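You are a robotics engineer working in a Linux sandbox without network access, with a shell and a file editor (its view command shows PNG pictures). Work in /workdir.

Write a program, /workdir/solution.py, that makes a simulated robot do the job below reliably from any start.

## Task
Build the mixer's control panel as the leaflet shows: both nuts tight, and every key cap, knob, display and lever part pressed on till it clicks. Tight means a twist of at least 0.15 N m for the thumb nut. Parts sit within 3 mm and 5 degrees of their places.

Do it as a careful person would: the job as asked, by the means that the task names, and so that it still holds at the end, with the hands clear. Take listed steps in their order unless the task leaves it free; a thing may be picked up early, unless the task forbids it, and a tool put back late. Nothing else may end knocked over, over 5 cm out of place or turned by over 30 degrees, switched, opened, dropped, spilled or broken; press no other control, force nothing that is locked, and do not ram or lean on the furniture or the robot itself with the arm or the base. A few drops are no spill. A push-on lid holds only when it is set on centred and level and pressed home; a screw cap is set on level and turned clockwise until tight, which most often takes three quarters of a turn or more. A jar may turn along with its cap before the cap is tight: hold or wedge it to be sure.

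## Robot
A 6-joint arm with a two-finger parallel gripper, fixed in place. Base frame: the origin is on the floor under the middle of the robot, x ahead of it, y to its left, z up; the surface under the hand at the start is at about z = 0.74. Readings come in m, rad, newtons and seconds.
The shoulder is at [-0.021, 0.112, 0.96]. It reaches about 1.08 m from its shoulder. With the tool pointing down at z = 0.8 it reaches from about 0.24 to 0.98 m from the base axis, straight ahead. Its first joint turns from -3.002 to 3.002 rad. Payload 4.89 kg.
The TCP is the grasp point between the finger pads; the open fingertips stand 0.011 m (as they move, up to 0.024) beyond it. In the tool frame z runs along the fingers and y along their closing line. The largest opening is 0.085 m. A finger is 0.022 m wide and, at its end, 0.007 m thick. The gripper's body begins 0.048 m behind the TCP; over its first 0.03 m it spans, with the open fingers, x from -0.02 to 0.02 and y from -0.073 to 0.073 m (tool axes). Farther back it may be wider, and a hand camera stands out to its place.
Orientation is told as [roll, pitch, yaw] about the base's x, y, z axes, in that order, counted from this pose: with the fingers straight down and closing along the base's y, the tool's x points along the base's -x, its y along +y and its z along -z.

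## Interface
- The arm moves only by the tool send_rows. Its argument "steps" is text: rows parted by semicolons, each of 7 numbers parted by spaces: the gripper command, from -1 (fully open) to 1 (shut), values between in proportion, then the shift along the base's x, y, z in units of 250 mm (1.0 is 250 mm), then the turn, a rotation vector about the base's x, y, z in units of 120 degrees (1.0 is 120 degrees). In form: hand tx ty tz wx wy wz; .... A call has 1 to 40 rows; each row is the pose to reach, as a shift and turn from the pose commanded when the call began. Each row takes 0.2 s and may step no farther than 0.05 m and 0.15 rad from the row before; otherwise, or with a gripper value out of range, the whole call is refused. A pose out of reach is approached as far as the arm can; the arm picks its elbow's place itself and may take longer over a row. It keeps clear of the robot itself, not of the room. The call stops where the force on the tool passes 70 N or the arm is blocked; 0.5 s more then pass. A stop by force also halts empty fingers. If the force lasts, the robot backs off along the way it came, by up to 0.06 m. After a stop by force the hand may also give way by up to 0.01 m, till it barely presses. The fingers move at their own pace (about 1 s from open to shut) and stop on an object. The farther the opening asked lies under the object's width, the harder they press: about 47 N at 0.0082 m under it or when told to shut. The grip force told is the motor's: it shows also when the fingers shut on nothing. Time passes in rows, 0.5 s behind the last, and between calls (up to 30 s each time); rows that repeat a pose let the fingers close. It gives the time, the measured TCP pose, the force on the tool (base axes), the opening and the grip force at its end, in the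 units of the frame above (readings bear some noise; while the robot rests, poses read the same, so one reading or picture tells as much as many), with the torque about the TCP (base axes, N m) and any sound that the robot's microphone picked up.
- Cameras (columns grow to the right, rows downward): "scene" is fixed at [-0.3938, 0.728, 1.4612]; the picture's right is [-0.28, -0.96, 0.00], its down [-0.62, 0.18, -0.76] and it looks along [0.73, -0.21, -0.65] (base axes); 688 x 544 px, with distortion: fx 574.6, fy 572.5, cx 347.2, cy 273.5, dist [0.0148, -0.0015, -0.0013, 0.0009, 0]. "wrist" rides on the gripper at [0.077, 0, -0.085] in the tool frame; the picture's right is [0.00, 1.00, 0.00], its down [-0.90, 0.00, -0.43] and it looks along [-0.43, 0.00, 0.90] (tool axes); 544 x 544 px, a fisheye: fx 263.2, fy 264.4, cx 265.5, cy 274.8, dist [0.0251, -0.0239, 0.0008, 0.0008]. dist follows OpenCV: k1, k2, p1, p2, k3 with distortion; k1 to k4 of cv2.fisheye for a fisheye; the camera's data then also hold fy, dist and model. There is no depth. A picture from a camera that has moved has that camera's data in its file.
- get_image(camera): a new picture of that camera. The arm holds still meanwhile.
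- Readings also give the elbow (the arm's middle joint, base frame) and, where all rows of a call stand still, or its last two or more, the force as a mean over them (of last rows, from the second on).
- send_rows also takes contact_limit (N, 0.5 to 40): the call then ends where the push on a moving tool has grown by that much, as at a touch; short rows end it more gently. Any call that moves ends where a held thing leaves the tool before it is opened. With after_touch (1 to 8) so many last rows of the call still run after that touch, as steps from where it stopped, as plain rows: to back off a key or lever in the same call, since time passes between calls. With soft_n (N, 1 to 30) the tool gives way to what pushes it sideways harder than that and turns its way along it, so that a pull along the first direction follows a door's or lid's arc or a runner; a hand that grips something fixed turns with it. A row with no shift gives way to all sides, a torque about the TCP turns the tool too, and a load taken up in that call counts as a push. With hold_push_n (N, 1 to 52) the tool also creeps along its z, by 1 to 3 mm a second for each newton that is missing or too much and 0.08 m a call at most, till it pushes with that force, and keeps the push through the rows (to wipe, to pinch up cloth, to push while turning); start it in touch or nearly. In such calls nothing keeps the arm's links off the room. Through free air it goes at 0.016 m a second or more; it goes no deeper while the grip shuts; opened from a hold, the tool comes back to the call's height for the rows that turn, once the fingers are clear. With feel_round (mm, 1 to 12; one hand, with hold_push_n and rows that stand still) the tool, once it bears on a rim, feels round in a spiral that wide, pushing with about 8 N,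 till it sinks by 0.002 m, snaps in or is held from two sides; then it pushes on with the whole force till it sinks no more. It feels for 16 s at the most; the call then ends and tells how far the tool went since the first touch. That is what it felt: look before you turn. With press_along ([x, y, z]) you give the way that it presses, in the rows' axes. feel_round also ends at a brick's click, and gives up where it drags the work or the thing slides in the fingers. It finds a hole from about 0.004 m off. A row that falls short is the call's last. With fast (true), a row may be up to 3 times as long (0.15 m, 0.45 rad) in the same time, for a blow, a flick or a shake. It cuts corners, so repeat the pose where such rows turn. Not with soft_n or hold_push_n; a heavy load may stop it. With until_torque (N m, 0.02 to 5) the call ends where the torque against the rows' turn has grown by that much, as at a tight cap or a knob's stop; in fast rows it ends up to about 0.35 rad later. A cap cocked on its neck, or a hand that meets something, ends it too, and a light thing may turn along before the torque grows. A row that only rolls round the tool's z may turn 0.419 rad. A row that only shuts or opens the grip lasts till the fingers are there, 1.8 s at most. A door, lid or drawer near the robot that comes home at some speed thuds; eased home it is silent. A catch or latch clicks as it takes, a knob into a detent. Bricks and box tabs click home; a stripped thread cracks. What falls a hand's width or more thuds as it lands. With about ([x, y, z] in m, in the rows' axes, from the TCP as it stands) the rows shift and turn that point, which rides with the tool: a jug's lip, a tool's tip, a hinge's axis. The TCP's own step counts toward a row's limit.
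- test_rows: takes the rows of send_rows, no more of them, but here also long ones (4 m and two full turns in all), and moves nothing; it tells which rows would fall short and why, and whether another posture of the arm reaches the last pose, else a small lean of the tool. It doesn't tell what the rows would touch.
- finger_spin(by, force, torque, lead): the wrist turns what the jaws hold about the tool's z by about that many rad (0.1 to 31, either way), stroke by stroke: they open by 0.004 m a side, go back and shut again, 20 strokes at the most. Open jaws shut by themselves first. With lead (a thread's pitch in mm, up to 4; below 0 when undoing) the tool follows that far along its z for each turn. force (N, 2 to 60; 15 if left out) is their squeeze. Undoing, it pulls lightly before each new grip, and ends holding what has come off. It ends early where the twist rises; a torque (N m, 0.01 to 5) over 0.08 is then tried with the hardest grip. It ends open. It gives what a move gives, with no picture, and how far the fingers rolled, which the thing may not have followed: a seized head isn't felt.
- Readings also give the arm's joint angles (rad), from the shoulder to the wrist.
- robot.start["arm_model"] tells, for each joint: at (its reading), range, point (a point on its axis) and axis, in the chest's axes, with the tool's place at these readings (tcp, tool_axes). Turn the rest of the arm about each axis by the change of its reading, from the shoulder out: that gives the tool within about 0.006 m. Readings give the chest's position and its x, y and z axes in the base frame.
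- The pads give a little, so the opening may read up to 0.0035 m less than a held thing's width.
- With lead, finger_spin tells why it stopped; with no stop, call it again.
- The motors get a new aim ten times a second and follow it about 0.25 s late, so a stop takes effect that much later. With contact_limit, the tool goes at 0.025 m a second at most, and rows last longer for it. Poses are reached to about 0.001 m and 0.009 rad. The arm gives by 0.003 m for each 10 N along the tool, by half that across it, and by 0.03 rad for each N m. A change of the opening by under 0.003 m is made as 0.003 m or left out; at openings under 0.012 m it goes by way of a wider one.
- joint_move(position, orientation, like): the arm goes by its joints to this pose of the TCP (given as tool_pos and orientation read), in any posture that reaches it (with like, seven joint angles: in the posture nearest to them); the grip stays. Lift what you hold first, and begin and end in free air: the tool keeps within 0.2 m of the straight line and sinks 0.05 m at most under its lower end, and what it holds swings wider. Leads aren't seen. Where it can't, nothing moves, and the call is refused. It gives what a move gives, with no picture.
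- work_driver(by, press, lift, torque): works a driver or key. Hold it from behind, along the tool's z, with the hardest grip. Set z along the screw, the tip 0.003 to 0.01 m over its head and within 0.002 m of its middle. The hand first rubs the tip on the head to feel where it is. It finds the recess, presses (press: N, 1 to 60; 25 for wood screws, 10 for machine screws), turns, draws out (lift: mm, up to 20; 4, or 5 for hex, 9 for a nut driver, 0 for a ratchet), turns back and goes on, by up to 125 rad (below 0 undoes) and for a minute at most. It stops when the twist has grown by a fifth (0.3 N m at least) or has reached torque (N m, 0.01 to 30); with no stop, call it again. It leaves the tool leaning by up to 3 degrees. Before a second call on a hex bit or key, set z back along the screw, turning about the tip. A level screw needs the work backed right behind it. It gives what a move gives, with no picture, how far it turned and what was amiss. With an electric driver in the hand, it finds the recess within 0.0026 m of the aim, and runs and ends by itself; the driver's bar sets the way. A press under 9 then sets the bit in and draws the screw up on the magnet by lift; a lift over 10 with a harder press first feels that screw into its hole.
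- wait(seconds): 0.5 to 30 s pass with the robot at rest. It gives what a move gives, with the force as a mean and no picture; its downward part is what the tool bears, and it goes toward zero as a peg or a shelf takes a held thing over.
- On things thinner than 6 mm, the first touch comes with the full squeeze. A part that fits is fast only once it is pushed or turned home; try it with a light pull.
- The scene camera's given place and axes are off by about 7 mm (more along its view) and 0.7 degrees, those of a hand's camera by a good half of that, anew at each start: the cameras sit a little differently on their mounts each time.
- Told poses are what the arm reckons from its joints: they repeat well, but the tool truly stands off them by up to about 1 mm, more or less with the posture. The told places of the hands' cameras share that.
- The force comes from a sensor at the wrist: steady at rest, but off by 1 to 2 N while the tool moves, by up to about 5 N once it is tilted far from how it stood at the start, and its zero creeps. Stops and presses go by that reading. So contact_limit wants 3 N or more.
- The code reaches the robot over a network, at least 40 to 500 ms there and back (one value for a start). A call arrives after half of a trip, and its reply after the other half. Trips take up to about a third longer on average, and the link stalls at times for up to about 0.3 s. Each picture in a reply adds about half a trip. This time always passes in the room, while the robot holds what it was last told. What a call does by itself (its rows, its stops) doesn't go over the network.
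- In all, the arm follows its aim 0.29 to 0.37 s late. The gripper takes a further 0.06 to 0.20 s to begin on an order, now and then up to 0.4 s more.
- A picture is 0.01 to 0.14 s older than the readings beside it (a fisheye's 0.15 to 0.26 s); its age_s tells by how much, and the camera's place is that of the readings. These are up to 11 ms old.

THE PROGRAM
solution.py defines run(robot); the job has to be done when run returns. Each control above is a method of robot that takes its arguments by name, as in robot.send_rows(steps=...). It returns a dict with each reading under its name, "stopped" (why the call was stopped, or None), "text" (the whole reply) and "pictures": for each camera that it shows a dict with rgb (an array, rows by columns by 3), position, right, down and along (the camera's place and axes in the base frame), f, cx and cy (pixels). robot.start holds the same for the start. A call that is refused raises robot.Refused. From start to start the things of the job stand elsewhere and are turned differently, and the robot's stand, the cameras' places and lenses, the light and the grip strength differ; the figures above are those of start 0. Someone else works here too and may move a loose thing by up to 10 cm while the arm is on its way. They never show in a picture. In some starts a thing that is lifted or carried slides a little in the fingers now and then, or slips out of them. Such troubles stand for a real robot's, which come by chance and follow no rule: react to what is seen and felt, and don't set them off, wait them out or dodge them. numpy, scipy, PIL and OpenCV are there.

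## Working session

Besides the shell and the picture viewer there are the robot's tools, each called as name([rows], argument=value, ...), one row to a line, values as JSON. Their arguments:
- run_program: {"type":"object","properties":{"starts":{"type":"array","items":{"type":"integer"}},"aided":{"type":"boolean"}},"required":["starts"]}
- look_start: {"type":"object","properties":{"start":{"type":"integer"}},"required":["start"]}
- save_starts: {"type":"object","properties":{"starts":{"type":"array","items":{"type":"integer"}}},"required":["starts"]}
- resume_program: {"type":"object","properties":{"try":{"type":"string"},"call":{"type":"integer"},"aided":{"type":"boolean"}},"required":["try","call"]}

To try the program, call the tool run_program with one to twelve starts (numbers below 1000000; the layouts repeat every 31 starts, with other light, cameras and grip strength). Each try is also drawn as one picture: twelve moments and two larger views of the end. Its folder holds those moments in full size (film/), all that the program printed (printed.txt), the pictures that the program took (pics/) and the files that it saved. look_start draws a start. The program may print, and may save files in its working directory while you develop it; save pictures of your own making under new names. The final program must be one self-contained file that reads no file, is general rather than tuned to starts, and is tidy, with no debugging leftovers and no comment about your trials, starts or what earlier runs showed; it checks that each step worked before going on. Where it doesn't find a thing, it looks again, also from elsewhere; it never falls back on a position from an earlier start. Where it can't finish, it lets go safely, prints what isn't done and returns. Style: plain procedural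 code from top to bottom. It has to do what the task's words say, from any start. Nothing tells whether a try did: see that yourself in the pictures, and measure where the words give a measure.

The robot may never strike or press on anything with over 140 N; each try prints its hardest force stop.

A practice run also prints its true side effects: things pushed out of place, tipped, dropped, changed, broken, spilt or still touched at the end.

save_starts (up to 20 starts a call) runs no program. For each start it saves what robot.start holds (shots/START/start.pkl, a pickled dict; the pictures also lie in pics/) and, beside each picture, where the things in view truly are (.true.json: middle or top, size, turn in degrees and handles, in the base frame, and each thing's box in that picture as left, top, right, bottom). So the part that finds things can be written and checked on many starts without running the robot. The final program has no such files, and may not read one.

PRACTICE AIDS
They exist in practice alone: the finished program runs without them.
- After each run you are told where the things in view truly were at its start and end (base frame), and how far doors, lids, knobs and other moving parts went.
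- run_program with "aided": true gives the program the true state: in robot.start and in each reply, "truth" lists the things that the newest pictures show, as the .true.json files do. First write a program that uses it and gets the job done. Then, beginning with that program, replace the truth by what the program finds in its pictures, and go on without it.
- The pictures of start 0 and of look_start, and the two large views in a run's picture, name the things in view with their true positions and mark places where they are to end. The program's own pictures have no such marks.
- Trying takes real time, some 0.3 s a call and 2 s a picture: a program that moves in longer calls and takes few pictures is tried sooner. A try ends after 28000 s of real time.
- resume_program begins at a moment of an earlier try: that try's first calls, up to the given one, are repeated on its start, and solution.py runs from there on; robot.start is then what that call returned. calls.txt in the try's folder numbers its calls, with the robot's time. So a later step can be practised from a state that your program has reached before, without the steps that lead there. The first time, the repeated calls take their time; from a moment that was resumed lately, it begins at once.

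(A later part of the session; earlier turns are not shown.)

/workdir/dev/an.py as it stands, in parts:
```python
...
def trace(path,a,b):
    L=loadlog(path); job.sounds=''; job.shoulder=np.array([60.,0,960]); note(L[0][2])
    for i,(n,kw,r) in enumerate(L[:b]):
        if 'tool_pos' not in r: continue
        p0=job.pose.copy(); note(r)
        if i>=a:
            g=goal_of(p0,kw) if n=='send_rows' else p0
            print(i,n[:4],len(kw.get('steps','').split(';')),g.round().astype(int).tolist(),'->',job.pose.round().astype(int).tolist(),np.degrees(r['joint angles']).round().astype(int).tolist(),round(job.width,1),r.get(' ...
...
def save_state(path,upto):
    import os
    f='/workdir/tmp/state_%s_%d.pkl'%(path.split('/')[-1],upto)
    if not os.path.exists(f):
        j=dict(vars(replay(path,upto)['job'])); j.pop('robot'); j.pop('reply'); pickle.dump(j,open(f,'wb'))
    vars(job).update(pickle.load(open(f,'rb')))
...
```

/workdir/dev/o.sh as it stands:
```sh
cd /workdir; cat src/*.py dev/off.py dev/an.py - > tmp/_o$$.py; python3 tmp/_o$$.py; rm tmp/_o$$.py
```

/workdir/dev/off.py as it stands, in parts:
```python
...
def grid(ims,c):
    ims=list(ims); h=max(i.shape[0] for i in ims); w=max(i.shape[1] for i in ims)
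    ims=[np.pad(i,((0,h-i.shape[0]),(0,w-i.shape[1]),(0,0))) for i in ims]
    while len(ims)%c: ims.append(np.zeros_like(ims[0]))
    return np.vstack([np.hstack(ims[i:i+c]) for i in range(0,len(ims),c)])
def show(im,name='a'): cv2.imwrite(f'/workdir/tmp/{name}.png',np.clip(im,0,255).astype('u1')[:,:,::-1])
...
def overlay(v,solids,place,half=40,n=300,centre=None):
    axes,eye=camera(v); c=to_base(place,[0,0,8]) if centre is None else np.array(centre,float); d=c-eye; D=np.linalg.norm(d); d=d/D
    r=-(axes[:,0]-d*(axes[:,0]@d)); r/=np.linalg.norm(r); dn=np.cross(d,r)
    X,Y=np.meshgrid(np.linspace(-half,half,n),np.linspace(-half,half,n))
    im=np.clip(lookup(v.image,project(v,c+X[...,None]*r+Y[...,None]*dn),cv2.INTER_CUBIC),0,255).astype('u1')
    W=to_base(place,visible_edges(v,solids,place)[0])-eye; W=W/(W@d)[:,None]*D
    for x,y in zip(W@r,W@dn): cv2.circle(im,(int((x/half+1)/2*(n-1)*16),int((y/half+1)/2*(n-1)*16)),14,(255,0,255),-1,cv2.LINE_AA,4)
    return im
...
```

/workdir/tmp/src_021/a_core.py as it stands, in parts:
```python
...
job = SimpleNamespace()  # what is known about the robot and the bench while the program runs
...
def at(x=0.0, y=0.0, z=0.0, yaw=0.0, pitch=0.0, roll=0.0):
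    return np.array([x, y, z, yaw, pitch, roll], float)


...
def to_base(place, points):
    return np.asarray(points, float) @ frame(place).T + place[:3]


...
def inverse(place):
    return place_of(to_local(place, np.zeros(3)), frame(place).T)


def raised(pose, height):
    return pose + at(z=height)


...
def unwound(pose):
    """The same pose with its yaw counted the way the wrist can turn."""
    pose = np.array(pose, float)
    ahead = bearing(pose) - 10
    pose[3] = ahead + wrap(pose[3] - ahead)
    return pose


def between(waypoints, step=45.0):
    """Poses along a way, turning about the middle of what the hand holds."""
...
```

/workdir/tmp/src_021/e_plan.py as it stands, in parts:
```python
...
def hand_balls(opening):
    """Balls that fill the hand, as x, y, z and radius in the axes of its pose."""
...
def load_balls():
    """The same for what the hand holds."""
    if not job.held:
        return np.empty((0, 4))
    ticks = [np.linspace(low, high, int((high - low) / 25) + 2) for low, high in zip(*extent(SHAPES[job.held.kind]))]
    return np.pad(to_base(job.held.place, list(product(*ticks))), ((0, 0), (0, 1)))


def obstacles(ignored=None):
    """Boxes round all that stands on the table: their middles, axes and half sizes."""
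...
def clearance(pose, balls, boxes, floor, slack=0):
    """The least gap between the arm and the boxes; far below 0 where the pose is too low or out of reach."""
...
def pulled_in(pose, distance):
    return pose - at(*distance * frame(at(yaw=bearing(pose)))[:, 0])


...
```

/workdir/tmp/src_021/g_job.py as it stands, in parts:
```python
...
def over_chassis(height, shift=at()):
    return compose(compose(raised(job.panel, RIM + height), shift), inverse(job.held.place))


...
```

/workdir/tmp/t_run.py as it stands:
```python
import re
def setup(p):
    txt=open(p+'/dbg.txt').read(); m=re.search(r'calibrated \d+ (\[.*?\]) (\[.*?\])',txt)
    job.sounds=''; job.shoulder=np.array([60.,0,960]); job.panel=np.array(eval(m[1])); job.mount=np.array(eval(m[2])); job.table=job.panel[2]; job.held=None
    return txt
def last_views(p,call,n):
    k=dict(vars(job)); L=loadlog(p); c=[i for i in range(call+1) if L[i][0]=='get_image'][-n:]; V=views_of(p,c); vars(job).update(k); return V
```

run_program(starts=[19,20,21,22,23,24,25,26,27,28,29,30])

```text
start 19: the program ran to its end; ended at 2147 s after 805 calls; force stops 0; side effects: none; picture: runs/021_start19/film.png
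truly, at the start (base frame, m): panel chassis middle [0.501, 0.431, 0.764], turned -52.0 degrees; face plate middle [0.322, 0.743, 0.756], turned -46.0 degrees; thumb nut middle [0.64, 0.508, 0.748], turned 152.0 degrees; thumb nut middle [0.619, 0.272, 0.748], turned -100.0 degrees; red key cap middle [0.107, 0.621, 0.747], turned 62.0 degrees; red key cap middle [0.195, 0.626, 0.747], turned -20.0 degrees; red key cap middle [0.114, 0.705, 0.747], turned -39.0 degrees; red key cap middle [0.2, 0.69, 0.747], turned -120.0 degrees; green key cap middle [0.739, 0.369, 0.747], turned 172.0 degrees; green key cap middle [0.787, 0.39, 0.747], turned -136.0 degrees; green key cap middle [0.568, 0.221, 0.747], turned -130.0 degrees; green key cap middle [0.7, 0.086, 0.747], turned 33.0 degrees; white key cap middle [0.597, 0.164, 0.747], turned -130.0 degrees; yellow key cap middle [0.933, 0.456, 0.747], turned -131.0 degrees; blue key cap middle [0.468, 0.285, 0.747], turned -169.0 degrees; audio knob middle [0.4, 0.353, 0.749], turned -96.0 degrees
truly, at the end (base frame, m): panel chassis middle [0.499, 0.431, 0.764], turned -52.0 degrees; face plate middle [0.499, 0.431, 0.789], turned -53.0 degrees; thumb nut middle [0.611, 0.381, 0.784], turned -118.0 degrees; thumb nut middle [0.479, 0.552, 0.784], turned 74.0 degrees; red key cap middle [0.434, 0.501, 0.785], turned 128.0 degrees; red key cap middle [0.452, 0.479, 0.785], turned 38.0 degrees; red key cap middle [0.486, 0.435, 0.785], turned -52.0 degrees; red key cap middle [0.469, 0.457, 0.785], turned -52.0 degrees; green key cap middle [0.417, 0.452, 0.785], turned -52.0 degrees; green key cap middle [0.434, 0.43, 0.785], turned -52.0 degrees; green key cap middle [0.4, 0.474, 0.785], turned -52.0 degrees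; green key cap middle [0.451, 0.408, 0.785], turned -142.0 degrees; white key cap middle [0.474, 0.379, 0.785], turned 127.0 degrees; yellow key cap middle [0.492, 0.355, 0.785], turned 128.0 degrees; blue key cap middle [0.518, 0.394, 0.785], turned 128.0 degrees; audio knob middle [0.555, 0.434, 0.786], turned 165.0 degrees
calls 806 real s 3039 in calls 2841

start 20: the program ran to its end; ended at 5756 s after 1937 calls; force stops 0; side effects: none; picture: runs/021_start20/film.png
truly, at the start (base frame, m): panel chassis middle [0.466, 0.575, 0.764], turned -43.0 degrees; face plate middle [0.229, 0.79, 0.756], turned -52.0 degrees; thumb nut middle [0.721, 0.469, 0.748], turned 93.0 degrees; thumb nut middle [0.505, 0.266, 0.748], turned 98.0 degrees; red key cap middle [0.054, 0.733, 0.747], turned 4.0 degrees; red key cap middle [0.48, 0.805, 0.747], turned -53.0 degrees; red key cap middle [0.245, 0.523, 0.747], turned 164.0 degrees; red key cap middle [0.2, 0.57, 0.747], turned -23.0 degrees; green key cap middle [0.913, 0.451, 0.747], turned -19.0 degrees; green key cap middle [0.756, 0.419, 0.747], turned 148.0 degrees; green key cap middle [0.863, 0.481, 0.747], turned -91.0 degrees; green key cap middle [0.347, 0.478, 0.747], turned -20.0 degrees; white key cap middle [0.751, 0.499, 0.747], turned 43.0 degrees; yellow key cap middle [0.651, 0.439, 0.747], turned -107.0 degrees; blue key cap middle [0.564, 0.709, 0.747], turned 77.0 degrees; audio knob middle [0.154, 0.652, 0.749], turned 23.0 degrees
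truly, at the end (base frame, m): panel chassis middle [0.466, 0.575, 0.764], turned -43.0 degrees; face plate middle [0.466, 0.574, 0.789], turned -43.0 degrees; thumb nut middle [0.584, 0.543, 0.784], turned 148.0 degrees; thumb nut middle [0.427, 0.691, 0.784], turned -170.0 degrees; red key cap middle [0.432, 0.596, 0.785], turned 47.0 degrees; red key cap middle [0.453, 0.577, 0.785], turned 47.0 degrees; red key cap middle [0.392, 0.634, 0.785], turned -134.0 degrees; red key cap middle [0.412, 0.615, 0.785], turned 47.0 degrees; green key cap middle [0.422, 0.545, 0.785], turned 137.0 degrees; green key cap middle [0.382, 0.583, 0.785], turned 136.0 degrees; green key cap middle [0.402, 0.564, 0.785], turned 46.0 degrees; green key cap middle [0.361, 0.602, 0.785], turned 46.0 degrees; white key cap middle [0.449, 0.519, 0.785], turned -43.0 degrees; yellow key cap middle [0.471, 0.499, 0.785], turned 137.0 degrees; blue key cap middle [0.49, 0.541, 0.785], turned -43.0 degrees; audio knob middle [0.521, 0.586, 0.786], turned -98.0 degrees
SKIPPED display
calls 1938 real s 6478 in calls 5601

start 21: the program ran to its end; ended at 1765 s after 715 calls; force stops 0; side effects: none; picture: runs/021_start21/film.png
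truly, at the start (base frame, m): panel chassis middle [0.522, 0.595, 0.764], turned 121.0 degrees; face plate middle [0.242, 0.877, 0.756], turned 69.0 degrees; thumb nut middle [0.329, 0.552, 0.748], turned 126.0 degrees; thumb nut middle [0.868, 0.37, 0.748], turned 165.0 degrees; red key cap middle [0.074, 0.75, 0.747], turned 171.0 degrees; red key cap middle [0.319, 0.708, 0.747], turned -176.0 degrees; red key cap middle [0.202, 0.588, 0.747], turned 163.0 degrees; red key cap middle [0.231, 0.549, 0.747], turned -44.0 degrees; green key cap middle [0.704, 0.329, 0.747], turned 3.0 degrees; green key cap middle [0.596, 0.383, 0.747], turned 6.0 degrees; green key cap middle [0.503, 0.27, 0.747], turned -125.0 degrees; green key cap middle [0.714, 0.484, 0.747], turned -109.0 degrees; white key cap middle [0.445, 0.469, 0.747], turned -45.0 degrees; yellow key cap middle [0.382, 0.379, 0.747], turned -60.0 degrees; blue key cap middle [0.701, 0.415, 0.747], turned 29.0 degrees; audio knob middle [0.303, 0.587, 0.749], turned 104.0 degrees
truly, at the end (base frame, m): panel chassis middle [0.521, 0.594, 0.764], turned 121.0 degrees; face plate middle [0.522, 0.595, 0.789], turned 121.0 degrees; thumb nut middle [0.527, 0.472, 0.784], turned 156.0 degrees; thumb nut middle [0.417, 0.658, 0.784], turned 116.0 degrees; red key cap middle [0.548, 0.565, 0.785], turned -149.0 degrees; red key cap middle [0.534, 0.589, 0.785], turned -149.0 degrees; red key cap middle [0.562, 0.541, 0.785], turned -150.0 degrees; red key cap middle [0.577, 0.517, 0.785], turned 30.0 degrees; green key cap middle [0.572, 0.611, 0.785], turned 30.0 degrees; green key cap middle [0.6, 0.563, 0.785], turned 31.0 degrees; green key cap middle [0.615, 0.539, 0.785], turned -60.0 degrees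; green key cap middle [0.586, 0.587, 0.785], turned -59.0 degrees; white key cap middle [0.553, 0.643, 0.785], turned 31.0 degrees; yellow key cap middle [0.538, 0.669, 0.785], turned 30.0 degrees; blue key cap middle [0.507, 0.634, 0.785], turned 120.0 degrees; audio knob middle [0.466, 0.599, 0.786], turned 148.0 degrees
calls 716 real s 2573 in calls 2403

start 22: the program ran to its end; ended at 2055 s after 835 calls; force stops 0; side effects: none; picture: runs/021_start22/film.png
truly, at the start (base frame, m): panel chassis middle [0.501, 0.588, 0.764], turned -138.0 degrees; face plate middle [0.181, 0.934, 0.756], turned 60.0 degrees; thumb nut middle [0.484, 0.79, 0.748], turned 53.0 degrees; thumb nut middle [0.31, 0.525, 0.748], turned -87.0 degrees; red key cap middle [0.308, 0.709, 0.747], turned -36.0 degrees; red key cap middle [0.319, 0.773, 0.747], turned 125.0 degrees; red key cap middle [0.252, 0.68, 0.747], turned -86.0 degrees; red key cap middle [0.132, 0.704, 0.747], turned 157.0 degrees; green key cap middle [0.735, 0.5, 0.747], turned 0.0 degrees; green key cap middle [0.726, 0.574, 0.747], turned -141.0 degrees; green key cap middle [0.615, 0.742, 0.747], turned -49.0 degrees; green key cap middle [0.732, 0.411, 0.747], turned 111.0 degrees; white key cap middle [0.834, 0.349, 0.747], turned 30.0 degrees; yellow key cap middle [0.505, 0.396, 0.747], turned 171.0 degrees; blue key cap middle [0.687, 0.602, 0.747], turned -92.0 degrees; audio knob middle [0.337, 0.491, 0.749], turned -141.0 degrees
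truly, at the end (base frame, m): panel chassis middle [0.5, 0.588, 0.764], turned -138.0 degrees; face plate middle [0.5, 0.588, 0.789], turned -138.0 degrees; thumb nut middle [0.458, 0.473, 0.784], turned -128.0 degrees; thumb nut middle [0.619, 0.616, 0.784], turned -40.0 degrees; red key cap middle [0.524, 0.62, 0.785], turned -48.0 degrees; red key cap middle [0.503, 0.601, 0.785], turned 41.0 degrees; red key cap middle [0.565, 0.657, 0.785], turned -139.0 degrees; red key cap middle [0.545, 0.638, 0.785], turned 131.0 degrees; green key cap middle [0.515, 0.671, 0.785], turned 42.0 degrees; green key cap middle [0.473, 0.634, 0.785], turned 132.0 degrees; green key cap middle [0.494, 0.653, 0.785], turned -138.0 degrees; green key cap middle [0.536, 0.69, 0.785], turned 132.0 degrees; white key cap middle [0.446, 0.609, 0.785], turned 41.0 degrees; yellow key cap middle [0.423, 0.589, 0.785], turned 131.0 degrees; blue key cap middle [0.464, 0.567, 0.785], turned -48.0 degrees; audio knob middle [0.506, 0.532, 0.786], turned -160.0 degrees
calls 836 real s 2894 in calls 2689

start 23: the program ran to its end; ended at 1898 s after 799 calls; force stops 0; side effects: none; picture: runs/021_start23/film.png
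truly, at the start (base frame, m): panel chassis middle [0.534, 0.545, 0.764], turned -37.0 degrees; face plate middle [0.251, 0.859, 0.756], turned -61.0 degrees; thumb nut middle [0.486, 0.387, 0.748], turned 25.0 degrees; thumb nut middle [0.635, 0.218, 0.748], turned 77.0 degrees; red key cap middle [0.167, 0.644, 0.747], turned -5.0 degrees; red key cap middle [0.299, 0.457, 0.747], turned 19.0 degrees; red key cap middle [0.401, 0.439, 0.747], turned -69.0 degrees; red key cap middle [0.204, 0.598, 0.747], turned 76.0 degrees; green key cap middle [0.636, 0.637, 0.747], turned 146.0 degrees; green key cap middle [0.511, 0.319, 0.747], turned -143.0 degrees; green key cap middle [0.686, 0.279, 0.747], turned 167.0 degrees; green key cap middle [0.848, 0.567, 0.747], turned -87.0 degrees; white key cap middle [0.307, 0.519, 0.747], turned -163.0 degrees; yellow key cap middle [0.768, 0.365, 0.747], turned 28.0 degrees; blue key cap middle [0.691, 0.361, 0.747], turned -83.0 degrees; audio knob middle [0.53, 0.356, 0.749], turned 51.0 degrees
truly, at the end (base frame, m): panel chassis middle [0.534, 0.544, 0.764], turned -37.0 degrees; face plate middle [0.534, 0.544, 0.789], turned -37.0 degrees; thumb nut middle [0.484, 0.655, 0.784], turned -72.0 degrees; thumb nut middle [0.655, 0.524, 0.784], turned 40.0 degrees; red key cap middle [0.521, 0.544, 0.785], turned -36.0 degrees; red key cap middle [0.476, 0.578, 0.785], turned -38.0 degrees; red key cap middle [0.454, 0.595, 0.785], turned -127.0 degrees; red key cap middle [0.498, 0.561, 0.785], turned -38.0 degrees; green key cap middle [0.472, 0.526, 0.785], turned 53.0 degrees; green key cap middle [0.427, 0.56, 0.785], turned 143.0 degrees; green key cap middle [0.449, 0.543, 0.785], turned -37.0 degrees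; green key cap middle [0.494, 0.509, 0.785], turned 52.0 degrees; white key cap middle [0.523, 0.487, 0.785], turned 53.0 degrees; yellow key cap middle [0.547, 0.468, 0.785], turned -38.0 degrees; blue key cap middle [0.562, 0.512, 0.785], turned -127.0 degrees; audio knob middle [0.614, 0.54, 0.786], turned -15.0 degrees
calls 800 real s 2738 in calls 2560

start 24: the program ran to its end; ended at 2638 s after 1047 calls; force stops 0; side effects: none; picture: runs/021_start24/film.png
truly, at the start (base frame, m): panel chassis middle [0.531, 0.529, 0.764], turned -42.0 degrees; face plate middle [0.279, 0.841, 0.756], turned -58.0 degrees; thumb nut middle [0.421, 0.418, 0.748], turned -141.0 degrees; thumb nut middle [0.692, 0.382, 0.748], turned 162.0 degrees; red key cap middle [0.151, 0.758, 0.747], turned -127.0 degrees; red key cap middle [0.226, 0.65, 0.747], turned 149.0 degrees; red key cap middle [0.354, 0.601, 0.747], turned 130.0 degrees; red key cap middle [0.103, 0.814, 0.747], turned -71.0 degrees; green key cap middle [0.69, 0.122, 0.747], turned -164.0 degrees; green key cap middle [0.657, 0.581, 0.747], turned -44.0 degrees; green key cap middle [0.5, 0.342, 0.747], turned -28.0 degrees; green key cap middle [0.594, 0.7, 0.747], turned 164.0 degrees; white key cap middle [0.59, 0.33, 0.747], turned 85.0 degrees; yellow key cap middle [0.586, 0.273, 0.747], turned -31.0 degrees; blue key cap middle [0.495, 0.397, 0.747], turned 151.0 degrees; audio knob middle [0.383, 0.631, 0.749], turned -91.0 degrees
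truly, at the end (base frame, m): panel chassis middle [0.53, 0.529, 0.764], turned -43.0 degrees; face plate middle [0.531, 0.528, 0.789], turned -42.0 degrees; thumb nut middle [0.49, 0.645, 0.784], turned 45.0 degrees; thumb nut middle [0.649, 0.499, 0.784], turned 9.0 degrees; red key cap middle [0.496, 0.549, 0.785], turned 137.0 degrees; red key cap middle [0.476, 0.568, 0.785], turned 47.0 degrees; red key cap middle [0.455, 0.587, 0.785], turned -43.0 degrees; red key cap middle [0.517, 0.53, 0.785], turned 47.0 degrees; green key cap middle [0.446, 0.536, 0.785], turned 137.0 degrees; green key cap middle [0.466, 0.517, 0.785], turned -132.0 degrees; green key cap middle [0.425, 0.555, 0.785], turned -132.0 degrees; green key cap middle [0.487, 0.498, 0.785], turned -133.0 degrees; white key cap middle [0.514, 0.473, 0.785], turned 48.0 degrees; yellow key cap middle [0.536, 0.453, 0.785], turned -132.0 degrees; blue key cap middle [0.555, 0.495, 0.785], turned 48.0 degrees; audio knob middle [0.585, 0.541, 0.786], turned 109.0 degrees
calls 1048 real s 3453 in calls 3188

start 25: the program ran to its end; ended at 2383 s after 968 calls; force stops 0; side effects: none; picture: runs/021_start25/film.png
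truly, at the start (base frame, m): panel chassis middle [0.548, 0.514, 0.764], turned 129.0 degrees; face plate middle [0.343, 0.802, 0.756], turned -42.0 degrees; thumb nut middle [0.763, 0.509, 0.748], turned 140.0 degrees; thumb nut middle [0.927, 0.543, 0.748], turned 137.0 degrees; red key cap middle [0.226, 0.629, 0.747], turned -103.0 degrees; red key cap middle [0.154, 0.735, 0.747], turned 156.0 degrees; red key cap middle [0.233, 0.715, 0.747], turned 142.0 degrees; red key cap middle [0.662, 0.619, 0.747], turned 140.0 degrees; green key cap middle [0.722, 0.281, 0.747], turned -136.0 degrees; green key cap middle [0.765, 0.319, 0.747], turned -179.0 degrees; green key cap middle [0.603, 0.652, 0.747], turned 154.0 degrees; green key cap middle [0.546, 0.758, 0.747], turned -123.0 degrees; white key cap middle [0.641, 0.341, 0.747], turned 140.0 degrees; yellow key cap middle [0.832, 0.523, 0.747], turned 4.0 degrees; blue key cap middle [0.679, 0.378, 0.747], turned -92.0 degrees; audio knob middle [0.354, 0.474, 0.749], turned 73.0 degrees
truly, at the end (base frame, m): panel chassis middle [0.548, 0.514, 0.764], turned 129.0 degrees; face plate middle [0.548, 0.513, 0.789], turned 129.0 degrees; thumb nut middle [0.57, 0.393, 0.784], turned 46.0 degrees; thumb nut middle [0.435, 0.562, 0.784], turned -179.0 degrees; red key cap middle [0.614, 0.445, 0.785], turned 129.0 degrees; red key cap middle [0.596, 0.467, 0.785], turned 39.0 degrees; red key cap middle [0.579, 0.488, 0.785], turned 39.0 degrees; red key cap middle [0.561, 0.51, 0.785], turned 38.0 degrees; green key cap middle [0.648, 0.472, 0.785], turned 129.0 degrees; green key cap middle [0.613, 0.516, 0.785], turned 129.0 degrees; green key cap middle [0.63, 0.494, 0.785], turned 39.0 degrees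; green key cap middle [0.595, 0.538, 0.785], turned -141.0 degrees; white key cap middle [0.572, 0.567, 0.785], turned 39.0 degrees; yellow key cap middle [0.554, 0.59, 0.785], turned 129.0 degrees; blue key cap middle [0.529, 0.551, 0.785], turned -51.0 degrees; audio knob middle [0.492, 0.51, 0.786], turned 142.0 degrees
calls 969 real s 3237 in calls 3020

start 26: the program ran to its end; ended at 2489 s after 934 calls; force stops 0; side effects: none; picture: runs/021_start26/film.png
truly, at the start (base frame, m): panel chassis middle [0.619, 0.561, 0.764], turned -151.0 degrees; face plate middle [0.418, 0.858, 0.756], turned -43.0 degrees; thumb nut middle [0.93, 0.434, 0.748], turned -38.0 degrees; thumb nut middle [0.839, 0.262, 0.748], turned 92.0 degrees; red key cap middle [0.343, 0.55, 0.747], turned -97.0 degrees; red key cap middle [0.469, 0.436, 0.747], turned -122.0 degrees; red key cap middle [0.326, 0.724, 0.747], turned 125.0 degrees; red key cap middle [0.382, 0.639, 0.747], turned -86.0 degrees; green key cap middle [0.812, 0.516, 0.747], turned -62.0 degrees; green key cap middle [0.792, 0.655, 0.747], turned -87.0 degrees; green key cap middle [0.642, 0.371, 0.747], turned -163.0 degrees; green key cap middle [0.768, 0.437, 0.747], turned -39.0 degrees; white key cap middle [0.854, 0.21, 0.747], turned 43.0 degrees; yellow key cap middle [0.607, 0.325, 0.747], turned 2.0 degrees; blue key cap middle [1.024, 0.379, 0.747], turned 175.0 degrees; audio knob middle [0.541, 0.365, 0.749], turned -1.0 degrees
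truly, at the end (base frame, m): panel chassis middle [0.619, 0.561, 0.764], turned -151.0 degrees; face plate middle [0.62, 0.56, 0.789], turned -151.0 degrees; thumb nut middle [0.553, 0.458, 0.784], turned -141.0 degrees; thumb nut middle [0.742, 0.563, 0.784], turned 83.0 degrees; red key cap middle [0.674, 0.6, 0.785], turned -151.0 degrees; red key cap middle [0.698, 0.614, 0.785], turned -151.0 degrees; red key cap middle [0.625, 0.573, 0.785], turned 119.0 degrees; red key cap middle [0.649, 0.587, 0.785], turned -151.0 degrees; green key cap middle [0.603, 0.612, 0.785], turned -61.0 degrees; green key cap middle [0.628, 0.625, 0.785], turned -61.0 degrees; green key cap middle [0.677, 0.652, 0.785], turned -151.0 degrees; green key cap middle [0.652, 0.639, 0.785], turned -61.0 degrees; white key cap middle [0.571, 0.594, 0.785], turned 29.0 degrees; yellow key cap middle [0.545, 0.579, 0.785], turned 29.0 degrees; blue key cap middle [0.579, 0.548, 0.785], turned -151.0 degrees; audio knob middle [0.613, 0.505, 0.786], turned 0.0 degrees
calls 935 real s 3431 in calls 3184

start 27: the program ran to its end; ended at 2701 s after 1120 calls; force stops 0; side effects: none; picture: runs/021_start27/film.png
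truly, at the start (base frame, m): panel chassis middle [0.585, 0.623, 0.764], turned -42.0 degrees; face plate middle [0.37, 0.853, 0.756], turned -45.0 degrees; thumb nut middle [0.652, 0.332, 0.748], turned 96.0 degrees; thumb nut middle [0.594, 0.439, 0.748], turned -112.0 degrees; red key cap middle [0.212, 0.805, 0.747], turned 14.0 degrees; red key cap middle [0.373, 0.605, 0.747], turned -175.0 degrees; red key cap middle [0.616, 0.803, 0.747], turned 74.0 degrees; red key cap middle [0.205, 0.73, 0.747], turned 121.0 degrees; green key cap middle [0.852, 0.588, 0.747], turned 166.0 degrees; green key cap middle [0.81, 0.476, 0.747], turned -75.0 degrees; green key cap middle [0.766, 0.515, 0.747], turned -42.0 degrees; green key cap middle [0.72, 0.252, 0.747], turned 150.0 degrees; white key cap middle [0.532, 0.465, 0.747], turned 119.0 degrees; yellow key cap middle [0.979, 0.508, 0.747], turned 73.0 degrees; blue key cap middle [0.776, 0.569, 0.747], turned 16.0 degrees; audio knob middle [0.385, 0.654, 0.749], turned -30.0 degrees
truly, at the end (base frame, m): panel chassis middle [0.585, 0.623, 0.764], turned -42.0 degrees; face plate middle [0.585, 0.623, 0.789], turned -43.0 degrees; thumb nut middle [0.544, 0.738, 0.784], turned 9.0 degrees; red key cap middle [0.55, 0.643, 0.785], turned -132.0 degrees; red key cap middle [0.509, 0.681, 0.785], turned 48.0 degrees; red key cap middle [0.571, 0.624, 0.785], turned -133.0 degrees; red key cap middle [0.53, 0.662, 0.785], turned -42.0 degrees; green key cap middle [0.541, 0.592, 0.785], turned 47.0 degrees; green key cap middle [0.521, 0.611, 0.785], turned -133.0 degrees; green key cap middle [0.5, 0.629, 0.785], turned -43.0 degrees; green key cap middle [0.479, 0.648, 0.785], turned 47.0 degrees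; white key cap middle [0.569, 0.567, 0.785], turned 48.0 degrees; yellow key cap middle [0.591, 0.547, 0.785], turned -42.0 degrees; blue key cap middle [0.61, 0.589, 0.785], turned 137.0 degrees; audio knob middle [0.639, 0.635, 0.786], turned -133.0 degrees; audio knob middle [0.664, 0.612, 0.786], turned 70.0 degrees
SKIPPED nut
calls 1121 real s 3453 in calls 3110

start 28: the program ran to its end; ended at 2152 s after 888 calls; force stops 0; side effects: none; picture: runs/021_start28/film.png
truly, at the start (base frame, m): panel chassis middle [0.636, 0.396, 0.764], turned -45.0 degrees; face plate middle [0.436, 0.71, 0.756], turned -129.0 degrees; thumb nut middle [0.833, 0.266, 0.748], turned -87.0 degrees; thumb nut middle [0.69, 0.181, 0.748], turned -147.0 degrees; red key cap middle [0.399, 0.472, 0.747], turned 42.0 degrees; red key cap middle [0.338, 0.548, 0.747], turned 180.0 degrees; red key cap middle [0.256, 0.632, 0.747], turned 9.0 degrees; red key cap middle [0.481, 0.554, 0.747], turned 54.0 degrees; green key cap middle [0.878, 0.138, 0.747], turned -9.0 degrees; green key cap middle [0.897, 0.325, 0.747], turned -36.0 degrees; green key cap middle [0.852, 0.196, 0.747], turned 48.0 degrees; green key cap middle [0.511, 0.298, 0.747], turned 29.0 degrees; white key cap middle [0.604, 0.229, 0.747], turned 95.0 degrees; yellow key cap middle [0.817, 0.081, 0.747], turned -2.0 degrees; blue key cap middle [1.045, 0.191, 0.747], turned 126.0 degrees; audio knob middle [0.732, 0.23, 0.749], turned 116.0 degrees
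truly, at the end (base frame, m): panel chassis middle [0.636, 0.397, 0.764], turned -45.0 degrees; face plate middle [0.636, 0.397, 0.789], turned -45.0 degrees; thumb nut middle [0.753, 0.361, 0.784], turned 159.0 degrees; thumb nut middle [0.601, 0.514, 0.784], turned 123.0 degrees; red key cap middle [0.563, 0.459, 0.785], turned -46.0 degrees; red key cap middle [0.583, 0.439, 0.785], turned 45.0 degrees; red key cap middle [0.603, 0.419, 0.785], turned -135.0 degrees; red key cap middle [0.622, 0.399, 0.785], turned 44.0 degrees; green key cap middle [0.591, 0.368, 0.785], turned 135.0 degrees; green key cap middle [0.552, 0.408, 0.785], turned -135.0 degrees; green key cap middle [0.571, 0.388, 0.785], turned -135.0 degrees; green key cap middle [0.532, 0.428, 0.785], turned -45.0 degrees; white key cap middle [0.617, 0.342, 0.785], turned 45.0 degrees; yellow key cap middle [0.638, 0.32, 0.785], turned -46.0 degrees; blue key cap middle [0.659, 0.362, 0.785], turned 44.0 degrees; audio knob middle [0.691, 0.406, 0.786], turned 85.0 degrees
calls 889 real s 3109 in calls 2868

start 29: the program ran to its end; ended at 572 s after 233 calls; force stops 0; side effects: none; picture: runs/021_start29/film.png
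truly, at the start (base frame, m): panel chassis middle [0.454, 0.567, 0.764], turned 58.0 degrees; face plate middle [0.277, 0.773, 0.756], turned -45.0 degrees; thumb nut middle [0.724, 0.418, 0.748], turned 79.0 degrees; thumb nut middle [0.404, 0.359, 0.748], turned 113.0 degrees; red key cap middle [0.169, 0.541, 0.747], turned -51.0 degrees; red key cap middle [0.281, 0.435, 0.747], turned 99.0 degrees; red key cap middle [0.165, 0.594, 0.747], turned -42.0 degrees; red key cap middle [0.227, 0.574, 0.747], turned -88.0 degrees; green key cap middle [0.425, 0.296, 0.747], turned -44.0 degrees; green key cap middle [0.765, 0.166, 0.747], turned -99.0 degrees; green key cap middle [0.653, 0.099, 0.747], turned 0.0 degrees; green key cap middle [0.639, 0.206, 0.747], turned 5.0 degrees; white key cap middle [0.808, 0.387, 0.747], turned -104.0 degrees; yellow key cap middle [0.484, 0.312, 0.747], turned 93.0 degrees; blue key cap middle [0.564, 0.359, 0.747], turned 21.0 degrees; audio knob middle [0.182, 0.659, 0.749], turned -25.0 degrees
truly, at the end (base frame, m): panel chassis middle [0.454, 0.567, 0.764], turned 58.0 degrees; face plate middle [0.276, 0.774, 0.756], turned -46.0 degrees; thumb nut middle [0.724, 0.418, 0.748], turned 79.0 degrees; thumb nut middle [0.404, 0.359, 0.748], turned 113.0 degrees; red key cap middle [0.169, 0.541, 0.747], turned -51.0 degrees; red key cap middle [0.281, 0.435, 0.747], turned 99.0 degrees; red key cap middle [0.165, 0.594, 0.747], turned -42.0 degrees; red key cap middle [0.227, 0.574, 0.747], turned -88.0 degrees; green key cap middle [0.425, 0.296, 0.747], turned -44.0 degrees; white key cap middle [0.808, 0.387, 0.747], turned -104.0 degrees; yellow key cap middle [0.484, 0.312, 0.747], turned 93.0 degrees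; blue key cap middle [0.564, 0.359, 0.747], turned 21.0 degrees; audio knob middle [0.182, 0.659, 0.749], turned -25.0 degrees; audio knob middle [0.358, 0.4, 0.749], turned -43.0 degrees; lever stem middle [0.5, 0.389, 0.748], turned -151.0 degrees; lever grip middle [0.664, 0.272, 0.75], turned -134.0 degrees
Stopped because there is no clear way for the arm. Not fitted: face plate, nut, nut, red, red, red, red, green, green, green, green, blue, white, yellow, knob, knob, display, stem, grip.
calls 234 real s 752 in calls 607

start 30: the program ran to its end; ended at 4032 s after 1729 calls; force stops 0; side effects: none; picture: runs/021_start30/film.png
truly, at the start (base frame, m): panel chassis middle [0.566, 0.537, 0.764], turned -45.0 degrees; face plate middle [0.374, 0.793, 0.756], turned -48.0 degrees; thumb nut middle [0.756, 0.292, 0.748], turned -170.0 degrees; thumb nut middle [0.713, 0.607, 0.748], turned 82.0 degrees; red key cap middle [0.481, 0.453, 0.747], turned -139.0 degrees; red key cap middle [0.315, 0.68, 0.747], turned -7.0 degrees; red key cap middle [0.359, 0.523, 0.747], turned 163.0 degrees; red key cap middle [0.337, 0.561, 0.747], turned 148.0 degrees; green key cap middle [0.797, 0.209, 0.747], turned -117.0 degrees; green key cap middle [0.543, 0.345, 0.747], turned 119.0 degrees; green key cap middle [0.673, 0.305, 0.747], turned 152.0 degrees; green key cap middle [0.68, 0.661, 0.747], turned -66.0 degrees; white key cap middle [0.523, 0.403, 0.747], turned -159.0 degrees; yellow key cap middle [0.843, 0.314, 0.747], turned -158.0 degrees; blue key cap middle [0.869, 0.373, 0.747], turned 108.0 degrees; audio knob middle [0.6, 0.694, 0.749], turned 56.0 degrees
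truly, at the end (base frame, m): panel chassis middle [0.532, 0.565, 0.764], turned -42.0 degrees; face plate middle [0.531, 0.564, 0.789], turned -41.0 degrees; thumb nut middle [0.651, 0.537, 0.784], turned 118.0 degrees; thumb nut middle [0.489, 0.68, 0.784], turned -18.0 degrees; red key cap middle [0.476, 0.603, 0.785], turned 139.0 degrees; red key cap middle [0.518, 0.566, 0.785], turned -42.0 degrees; red key cap middle [0.455, 0.622, 0.785], turned 48.0 degrees; red key cap middle [0.497, 0.585, 0.785], turned 48.0 degrees; green key cap middle [0.489, 0.533, 0.785], turned 138.0 degrees; green key cap middle [0.426, 0.589, 0.785], turned 48.0 degrees; green key cap middle [0.447, 0.57, 0.785], turned 138.0 degrees; green key cap middle [0.468, 0.552, 0.785], turned -132.0 degrees; white key cap middle [0.517, 0.509, 0.785], turned 139.0 degrees; yellow key cap middle [0.539, 0.489, 0.785], turned 139.0 degrees; blue key cap middle [0.557, 0.532, 0.785], turned 48.0 degrees; audio knob middle [0.612, 0.555, 0.786], turned -29.0 degrees
SKIPPED display
SKIPPED stem
Stopped because no grip part can be found. Not fitted: display, stem, grip.
calls 1730 real s 5299 in calls 4640
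```

```bash
cd /workdir; for r in runs/021*; do echo "$r drops $(grep -c DROP $r/dbg.txt) seated $(grep -c SEATED $r/dbg.txt): $(grep TROUBLE $r/dbg.txt | grep -v purpose | sed -E 's/TROUBLE //; s/a move fell short: stopped in row [0-9]+: //' | cut -c1-38 | tr '\n' ';')"; done; sed -n 7,22p runs/021_start29/dbg.txt | cut -c1-140
```

```text
runs/021_start19 drops 5 seated 18: [66] the held thing left the tool; the;[458] the grasp missed;
runs/021_start20 drops 5 seated 17: [707] the held thing left the tool; th;[919] the part can't be taken;[1082] the part can't be taken;[1222] the part can't be taken;[1385] the part can't be taken;[1545] the part can't be taken;[1680] the part can't be taken;[1840] the part can't be taken;
runs/021_start21 drops 5 seated 18: 
runs/021_start22 drops 5 seated 18: [628] the part has slid in the fingers;
runs/021_start23 drops 5 seated 18: [179] the grasp missed;
runs/021_start24 drops 5 seated 18: [756] the held thing left the tool; th;[966] the held thing left the tool; th;
runs/021_start25 drops 5 seated 18: [130] the force on the tool changed by;[138] the force on the tool changed by;[146] the force on the tool changed by;[217] the grasp missed;
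runs/021_start26 drops 4 seated 18: [44] the chassis or the face plate has;[75] the chassis or the face plate has;[604] there is no clear way for the ar;[827] the held thing left the tool; th;
runs/021_start27 drops 5 seated 17: [97] the force on the tool changed by ;[105] the force on the tool changed by;[113] the force on the tool changed by;[121] the force on the tool changed by;[129] the force on the tool changed by;[867] the grasp missed;
runs/021_start28 drops 5 seated 18: 
runs/021_start29 drops 0 seated 0: [41] there is no clear way for the arm;[64] there is no clear way for the arm;[87] there is no clear way for the arm;[110] there is no clear way for the ar;[133] there is no clear way for the ar;[156] there is no clear way for the ar;[179] there is no clear way for the ar;[202] there is no clear way for the ar;[225] there is no clear way for the ar;
runs/021_start30 drops 5 seated 15: [63] the grasp missed;[673] a part is stuck on the panel;[684] a part is stuck on the panel;[695] a part is stuck on the panel;[706] a part is stuck on the panel;[717] a part is stuck on the panel;[876] the part can't be taken;[1292] the part doesn't go onto its po;[1306] the force on the tool changed b;[1317] a part is stuck on the panel;[1328] a part is stuck on the panel;[1339] a part is stuck on the panel;[1350] a part is stuck on the panel;[1372] the part doesn't go onto its po;[1392] the force on the tool changed b;[1407] the force on the tool changed b;[1438] the part isn't fast;[1449] a part is stuck on the panel;[1460] a part is stuck on the panel;[1471] a part is stuck on the panel;[1482] a part is stuck on the panel;[1493] a part is stuck on the panel;
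[28] follow [0.18, -0.04, -0.15] 1.0
[32] follow [0.09, -0.09, -0.0] 0.92
[35] follow [0.38, 0.7, -0.04] 0.98
[39] took plate [0.38, -0.07, -0.75, -0.07, 0.11, 0.0] 8.9
[41] plate in hand [16.98, 129.71, -33.26, 89.41, -0.83, 0.14] 0.97
[41] TROUBLE there is no clear way for the arm
[44] plate in hand [17.18, 129.48, -33.67, 89.29, -1.12, 0.03] 0.98
[51] follow [-1.21, -0.31, -0.29] 1.0
[55] follow [-0.21, -0.01, 0.01] 0.9
[58] follow [0.02, 0.25, -0.01] 0.98
[62] took plate [0.23, 0.38, 0.35, -0.1, -0.05, 0.17] 8.9
[64] plate in hand [17.04, 129.61, -33.59, 89.39, -0.96, -0.22] 0.97
[64] TROUBLE there is no clear way for the arm
[67] plate in hand [17.42, 129.46, -33.9, 89.2, -1.17, -0.24] 0.98
[74] follow [-0.07, -0.23, -0.21] 0.99
[78] follow [0.04, 0.06, 0.03] 0.91
```

```bash
cd /workdir; (cat tmp/t_run.py; cat <<'E'
p='runs/021_start29'
save_state(p,42)
job.held.place=np.array([16.98, 129.71, -33.26, 89.41, -0.83, 0.14])
print(job.pose.round(),job.panel.round(),job.leaflet.round(),job.held.place)
balls, boxes = np.vstack([hand_balls(max(job.opening, job.width)), load_balls()]), obstacles()
for sh in (90,45,0):
  inward = at(np.sign(-inverse(job.held.place)[0]) * sh)
  goal=over_chassis(45,inward); print(goal.round(),unwound(job.pose).round(),unwound(goal).round())
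  for rise,pull in ((50,0),(50,100),(200,0),(200,100),(200,220)):
    level = min(job.pose[2], goal[2]) + rise
    start, end = (pulled_in(raised(pose, max(level - pose[2], 0)), pull) for pose in (job.pose, goal))
    f=lambda P:[int(clearance(q,balls,boxes,20,4)) for q in P]
    print(rise,pull,f([start,*between([start,end],15)])[::5],min(f(between([job.pose,start],15))),min(f(between([goal,end],15))))
trace(p,29,41)
E
) | dev/o.sh
```

```text
[ 198.  877.  831. -135.    0.   -0.] [454. 567. 739.  58.  -0.   0.] [619. 657. 741. -49.  -0.   0.] [ 16.98 129.71 -33.26  89.41  -0.83   0.14]
[420. 541. 849. -31.   0.   1.] [198. 877. 831. 225.   0.  -0.] [420. 541. 849. -31.   0.   1.]
50 0 [73, -100, -100, -100, 57, 46, 33, 46, 61, 55, 16, 0] 42 -11
50 100 [61, 62, 58, 60, 63, 63, 62, 63, 62, 61, 61, 61] 34 -4
200 0 [-100, -100, -100, -100, -100, -100, 108, 121, 151, 128, 91, 74] -100 -9
200 100 [209, 209, 208, 196, 207, 186, 186, 208, 212, 187, 161, 158] 42 -4
200 220 [208, 209, 210, 211, 211, 211, 211, 211, 211, 212, 212] 38 -2
[396. 503. 849. -31.   0.   1.] [198. 877. 831. 225.   0.  -0.] [396. 503. 849. -31.   0.   1.]
50 0 [73, -100, -100, -100, 64, 60, 52, 61, 61, 61, 48, 35] 42 26
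50 100 [61, 62, 58, 60, 63, 63, 61, 62, 62, 62, 62, 61] 34 33
200 0 [-100, -100, -100, -100, -100, 133, 127, 143, 176, 156, 123, 110] -100 27
200 100 [209, 209, 208, 206, 211, 203, 206, 211, 212, 212, 195, 195] 42 33
200 220 [208, 209, 210, 211, 211, 211, 211, 211, 211, 212, 212] 38 34
[372. 465. 849. -31.   0.   1.] [198. 877. 831. 225.   0.  -0.] [372. 465. 849. -31.   0.   1.]
50 0 [73, 66, -100, 73, 64, 62, 62, 61, 61, 61, 62, 61] 42 39
50 100 [61, 62, 59, 60, 62, 61, 62, 62, 62, 62, 62, 62] 34 33
200 0 [-100, -100, -100, -100, -100, 150, 146, 162, 196, 190, 159, 145] -100 43
200 100 [209, 209, 208, 209, 211, 211, 211, 211, 212, 212, 212, 212] 42 42
200 220 [208, 209, 210, 211, 211, 211, 211, 211, 211, 212, 212] 38 38
29 send 18 [420, 541, 883, -32, 0, 0] -> [421, 542, 884, -32, 0, 0] [45, 29, 0, 93, 122, 90, 76] 30.3  
31 send 7 [373, 465, 848, -32, 0, 0] -> [372, 464, 849, -32, 0, 0] [42, 21, 0, 111, 133, 90, 74] 30.3  
33 send 20 [271, 701, 833, 116, 0, 0] -> [271, 702, 833, 116, 0, 0] [63, 42, 0, 79, 121, 90, -53] 30.3  
34 send 17 [196, 876, 822, -136, 0, 0] -> [196, 876, 822, -136, 0, 0] [72, 67, 0, 33, 99, 90, -152] 30.3  
36 send 5 [197, 877, 822, -136, 0, 0] -> [196, 877, 822, -136, 0, 0] [72, 67, 0, 32, 99, 90, -152] 30.3  
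37 send 2 [197, 877, 796, -136, 0, 0] -> [197, 876, 796, -136, 0, 0] [72, 67, 0, 35, 103, 90, -152] 30.3  
38 send 6 [197, 877, 772, -136, 0, 0] -> [198, 876, 771, -136, 0, 0] [72, 69, 0, 35, 104, 90, -152] 30.3  
39 send 3 [198, 876, 771, -136, 0, 0] -> [197, 876, 771, -136, 0, 0] [72, 69, 0, 35, 104, 90, -152] 8.9  
40 send 5 [197, 876, 831, -136, 0, 0] -> [198, 877, 831, -135, 0, 0] [72, 66, 0, 32, 98, 90, -152] 8.9  
```

```bash
cd /workdir; f(){ awk -F'[][]' -v a=$2 -v b=$3 '$2>=a && $2<=b' runs/021_start$1/dbg.txt | grep -vE "follow|newcomer 0" | sed -E 's/\.[0-9]+([],])/\1/g; s/, -?0, -?0\]/]/g' | cut -c1-125; echo; }; f 20 690 830; f 25 100 175; f 27 80 106
```

```text
[690] in hand [np.float64(0.2), np.float64(0.2)] 0.98 0.98 18.9
[691] touch [-0, -0, 1, 0] [-0] []
[692] push 16 [545, 562, 804, -43] [-4, -2, 15] ['snap']
[699] SEATED knob [0, -0, 1, -0] 1.0 ['snap']
[701] examine display 1 [623, 322, 739, 128] display0 1.00 1.00 |
[705] took display [-0, 0, 0, -0] 32.0
[707] TROUBLE a move fell short: stopped in row 6: the held thing left the tool; the commanded pose is now the measured one
[712] LOST display [587, 329, 804, 86] knob599,361 display607,325
[726] examine display 5 [607, 325, 739, 107] display0 1.00 1.00 | display2 1.00 0.90 | grip0 0.38 0.38 |
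[730] took display [0, 0, 0, 0] 32.0
[732] DROP display [148, -31, 78]
[734] TROUBLE let go on purpose
[739] LOST display [553, 450, 846, 9, 24, 13] grip454,400 knob470,374 display541,417
[753] examine display 5 [541, 417, 739, 43] display0 1.00 1.00 | display2 1.00 0.88 | display1 0.44 0.44 |
[764] examine display 5 [541, 417, 739, 43] display0 0.98 0.98 | display2 0.99 0.88 | grip0 0.38 0.38 |
[775] examine display 5 [541, 417, 739, 43] display0 0.99 0.99 | display2 0.98 0.87 | display1 0.47 0.34 |
[785] examine knob 5 [466, 389, 739, -132] display2 0.26 0.51 | display1 0.23 0.48 | grip0 0.39 0.39 |
[795] examine grip 5 [456, 401, 739, 149] grip0 0.67 0.67 | stem1 0.37 0.62 | display2 0.27 0.52 |
[806] examine knob 5 [512, 403, 739, 133] stem1 0.40 0.65 | stem1 0.40 0.40 | display1 0.34 0.34 |
[816] examine nut 5 [515, 675, 739, 127] stem1 0.49 0.36 | display0 0.36 0.36 | grip0 0.31 0.31 |
[826] examine stem 5 [504, 689, 739, -50] stem1 0.65 0.90 | display1 0.25 0.47 | stem1 0.49 0.39 |

[101] took nut [-0, -0, 0, 0] 20.0
[106] put down nut 0 [789, 455, 739, 32] [-0, 0, 0, 0]
[110] examine nut 1 [789, 456, 739, 32] nut0 0.90 0.90 |
[114] took nut [0, -0, 0, -0] 20.0
[116] DROP nut [-1, -17, 78]
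[118] TROUBLE let go on purpose
[123] LOST nut [562, 523, 846, 94, -13, -13] red662,619 green602,651
[127] newcomer 149 [-2, -13, 42]
[130] TROUBLE a move fell short: stopped in row 5: the force on the tool changed by as much as was asked; the commanded pose 
[135] newcomer 154 [-2, -13, 42]
[138] TROUBLE a move fell short: stopped in row 5: the force on the tool changed by as much as was asked; the commanded pose 
[143] newcomer 155 [-2, -13, 42]
[146] TROUBLE a move fell short: stopped in row 5: the force on the tool changed by as much as was asked; the commanded pose 
[151] newcomer 162 [-2, -13, 42]
[155] took nut [-0, 0, -0, -0] 20.0
[160] put down nut 0 [706, 504, 739, 38] [-0, -0, -4, -0]
[172] examine nut 5 [708, 506, 739, 36] nut0 0.78 0.95 | nut2 0.41 0.58 | nut1 0.62 0.53 |

[81] took nut [0, 0, -0, 0] 20.0
[83] DROP nut [116, -9, 78]
[85] TROUBLE let go on purpose
[90] LOST nut [664, 536, 848, 89, -13, -13] green766,515 blue776,569
[94] newcomer 361 [115, -29, 45]
[97] TROUBLE a move fell short: stopped in row 3: the force on the tool changed by as much as was asked; the commanded pose n
[102] newcomer 421 [117, -31, 42]
[105] TROUBLE a move fell short: stopped in row 3: the force on the tool changed by as much as was asked; the commanded pose 
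```

```bash
cd /workdir; (cat tmp/t_run.py; cat <<'E'
ims=[]
def pic(s,call,n,centre,half,local=False):
    p='runs/021_start%d'%s; setup(p)
    c=to_base(job.panel,centre) if local else centre
    for v in last_views(p,call,n): ims.append(overlay(v,[],at(),half,330,centre=c))
pic(20,753,2,[541,417,750],90); pic(25,127,2,[-2,-13,42],55,True)
pic(27,94,2,[115,-29,45],55,True); pic(30,670,2,[0,0,45],150,True)
show(grid(ims,4))
E
) | dev/o.sh; f(){ awk -F'[][]' -v a=$2 -v b=$3 '$2>=a && $2<=b' runs/021_start$1/dbg.txt | grep -vE "newcomer 0" | sed -E 's/\.[0-9]+([],])/\1/g; s/, -?0, -?0\]/]/g' | cut -c1-125; echo; }; f 30 650 700;  f 26 36 76 | grep -v search; f 26 590 606
```

```text
[650] examine display 1 [671, 298, 738, 23] display0 1.00 1.00 |
[654] took display [0, -0, 0, 0] 32.0
[656] DROP display [131, -36, 78]
[658] TROUBLE let go on purpose
[663] LOST display [631, 418, 846, 3, 24, 13] grip752,427 stem571,282 knob747,389 nut555,414
[667] follow [0] 0.91
[667] newcomer 2799 [106, -45, 42]
[671] took display [0, -1, 1, 0] 46.0
[673] TROUBLE a part is stuck on the panel
[678] follow [-0] 0.91
[678] newcomer 3241 [111, -44, 42]
[682] took display [-0, -0, 1, 0] 44.0
[684] TROUBLE a part is stuck on the panel
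[689] follow [-0] 0.91
[689] newcomer 3229 [111, -44, 42]
[693] took display [-0, -0, 1, 0] 44.0
[695] TROUBLE a part is stuck on the panel
[700] follow [0] 0.91
[700] newcomer 3284 [111, -44, 42]

[44] survey [618, 560, 739, -150] [-1, -4, 1, 0] green811,515 green768,437 red468,435 green641,370 knob539,365 yellow605,324 
[44] TROUBLE the chassis or the face plate has been moved
[47] follow [0] 0.85
[51] follow [0] 0.87
[53] follow [-0] 0.96
[57] took plate [-0, -0, 0, 0] 8.9
[59] plate in hand [-22, 130, -27, -90, -0, -24] 0.5
[61] follow [0] 0.64
[61] follow [0] 0.64
[75] survey [618, 560, 739, -150] [-1, -4, 1, 0] green809,516 green769,436 red467,436 green641,370 knob540,364 yellow605,323 
[75] TROUBLE the chassis or the face plate has been moved

[599] examine green 5 [773, 480, 739, 34] green0 0.88 0.88 | green2 0.87 0.76 | green1 0.52 0.45 |
[603] took green [0, -0, 0, -0] 20.0
[604] TROUBLE there is no clear way for the arm
```

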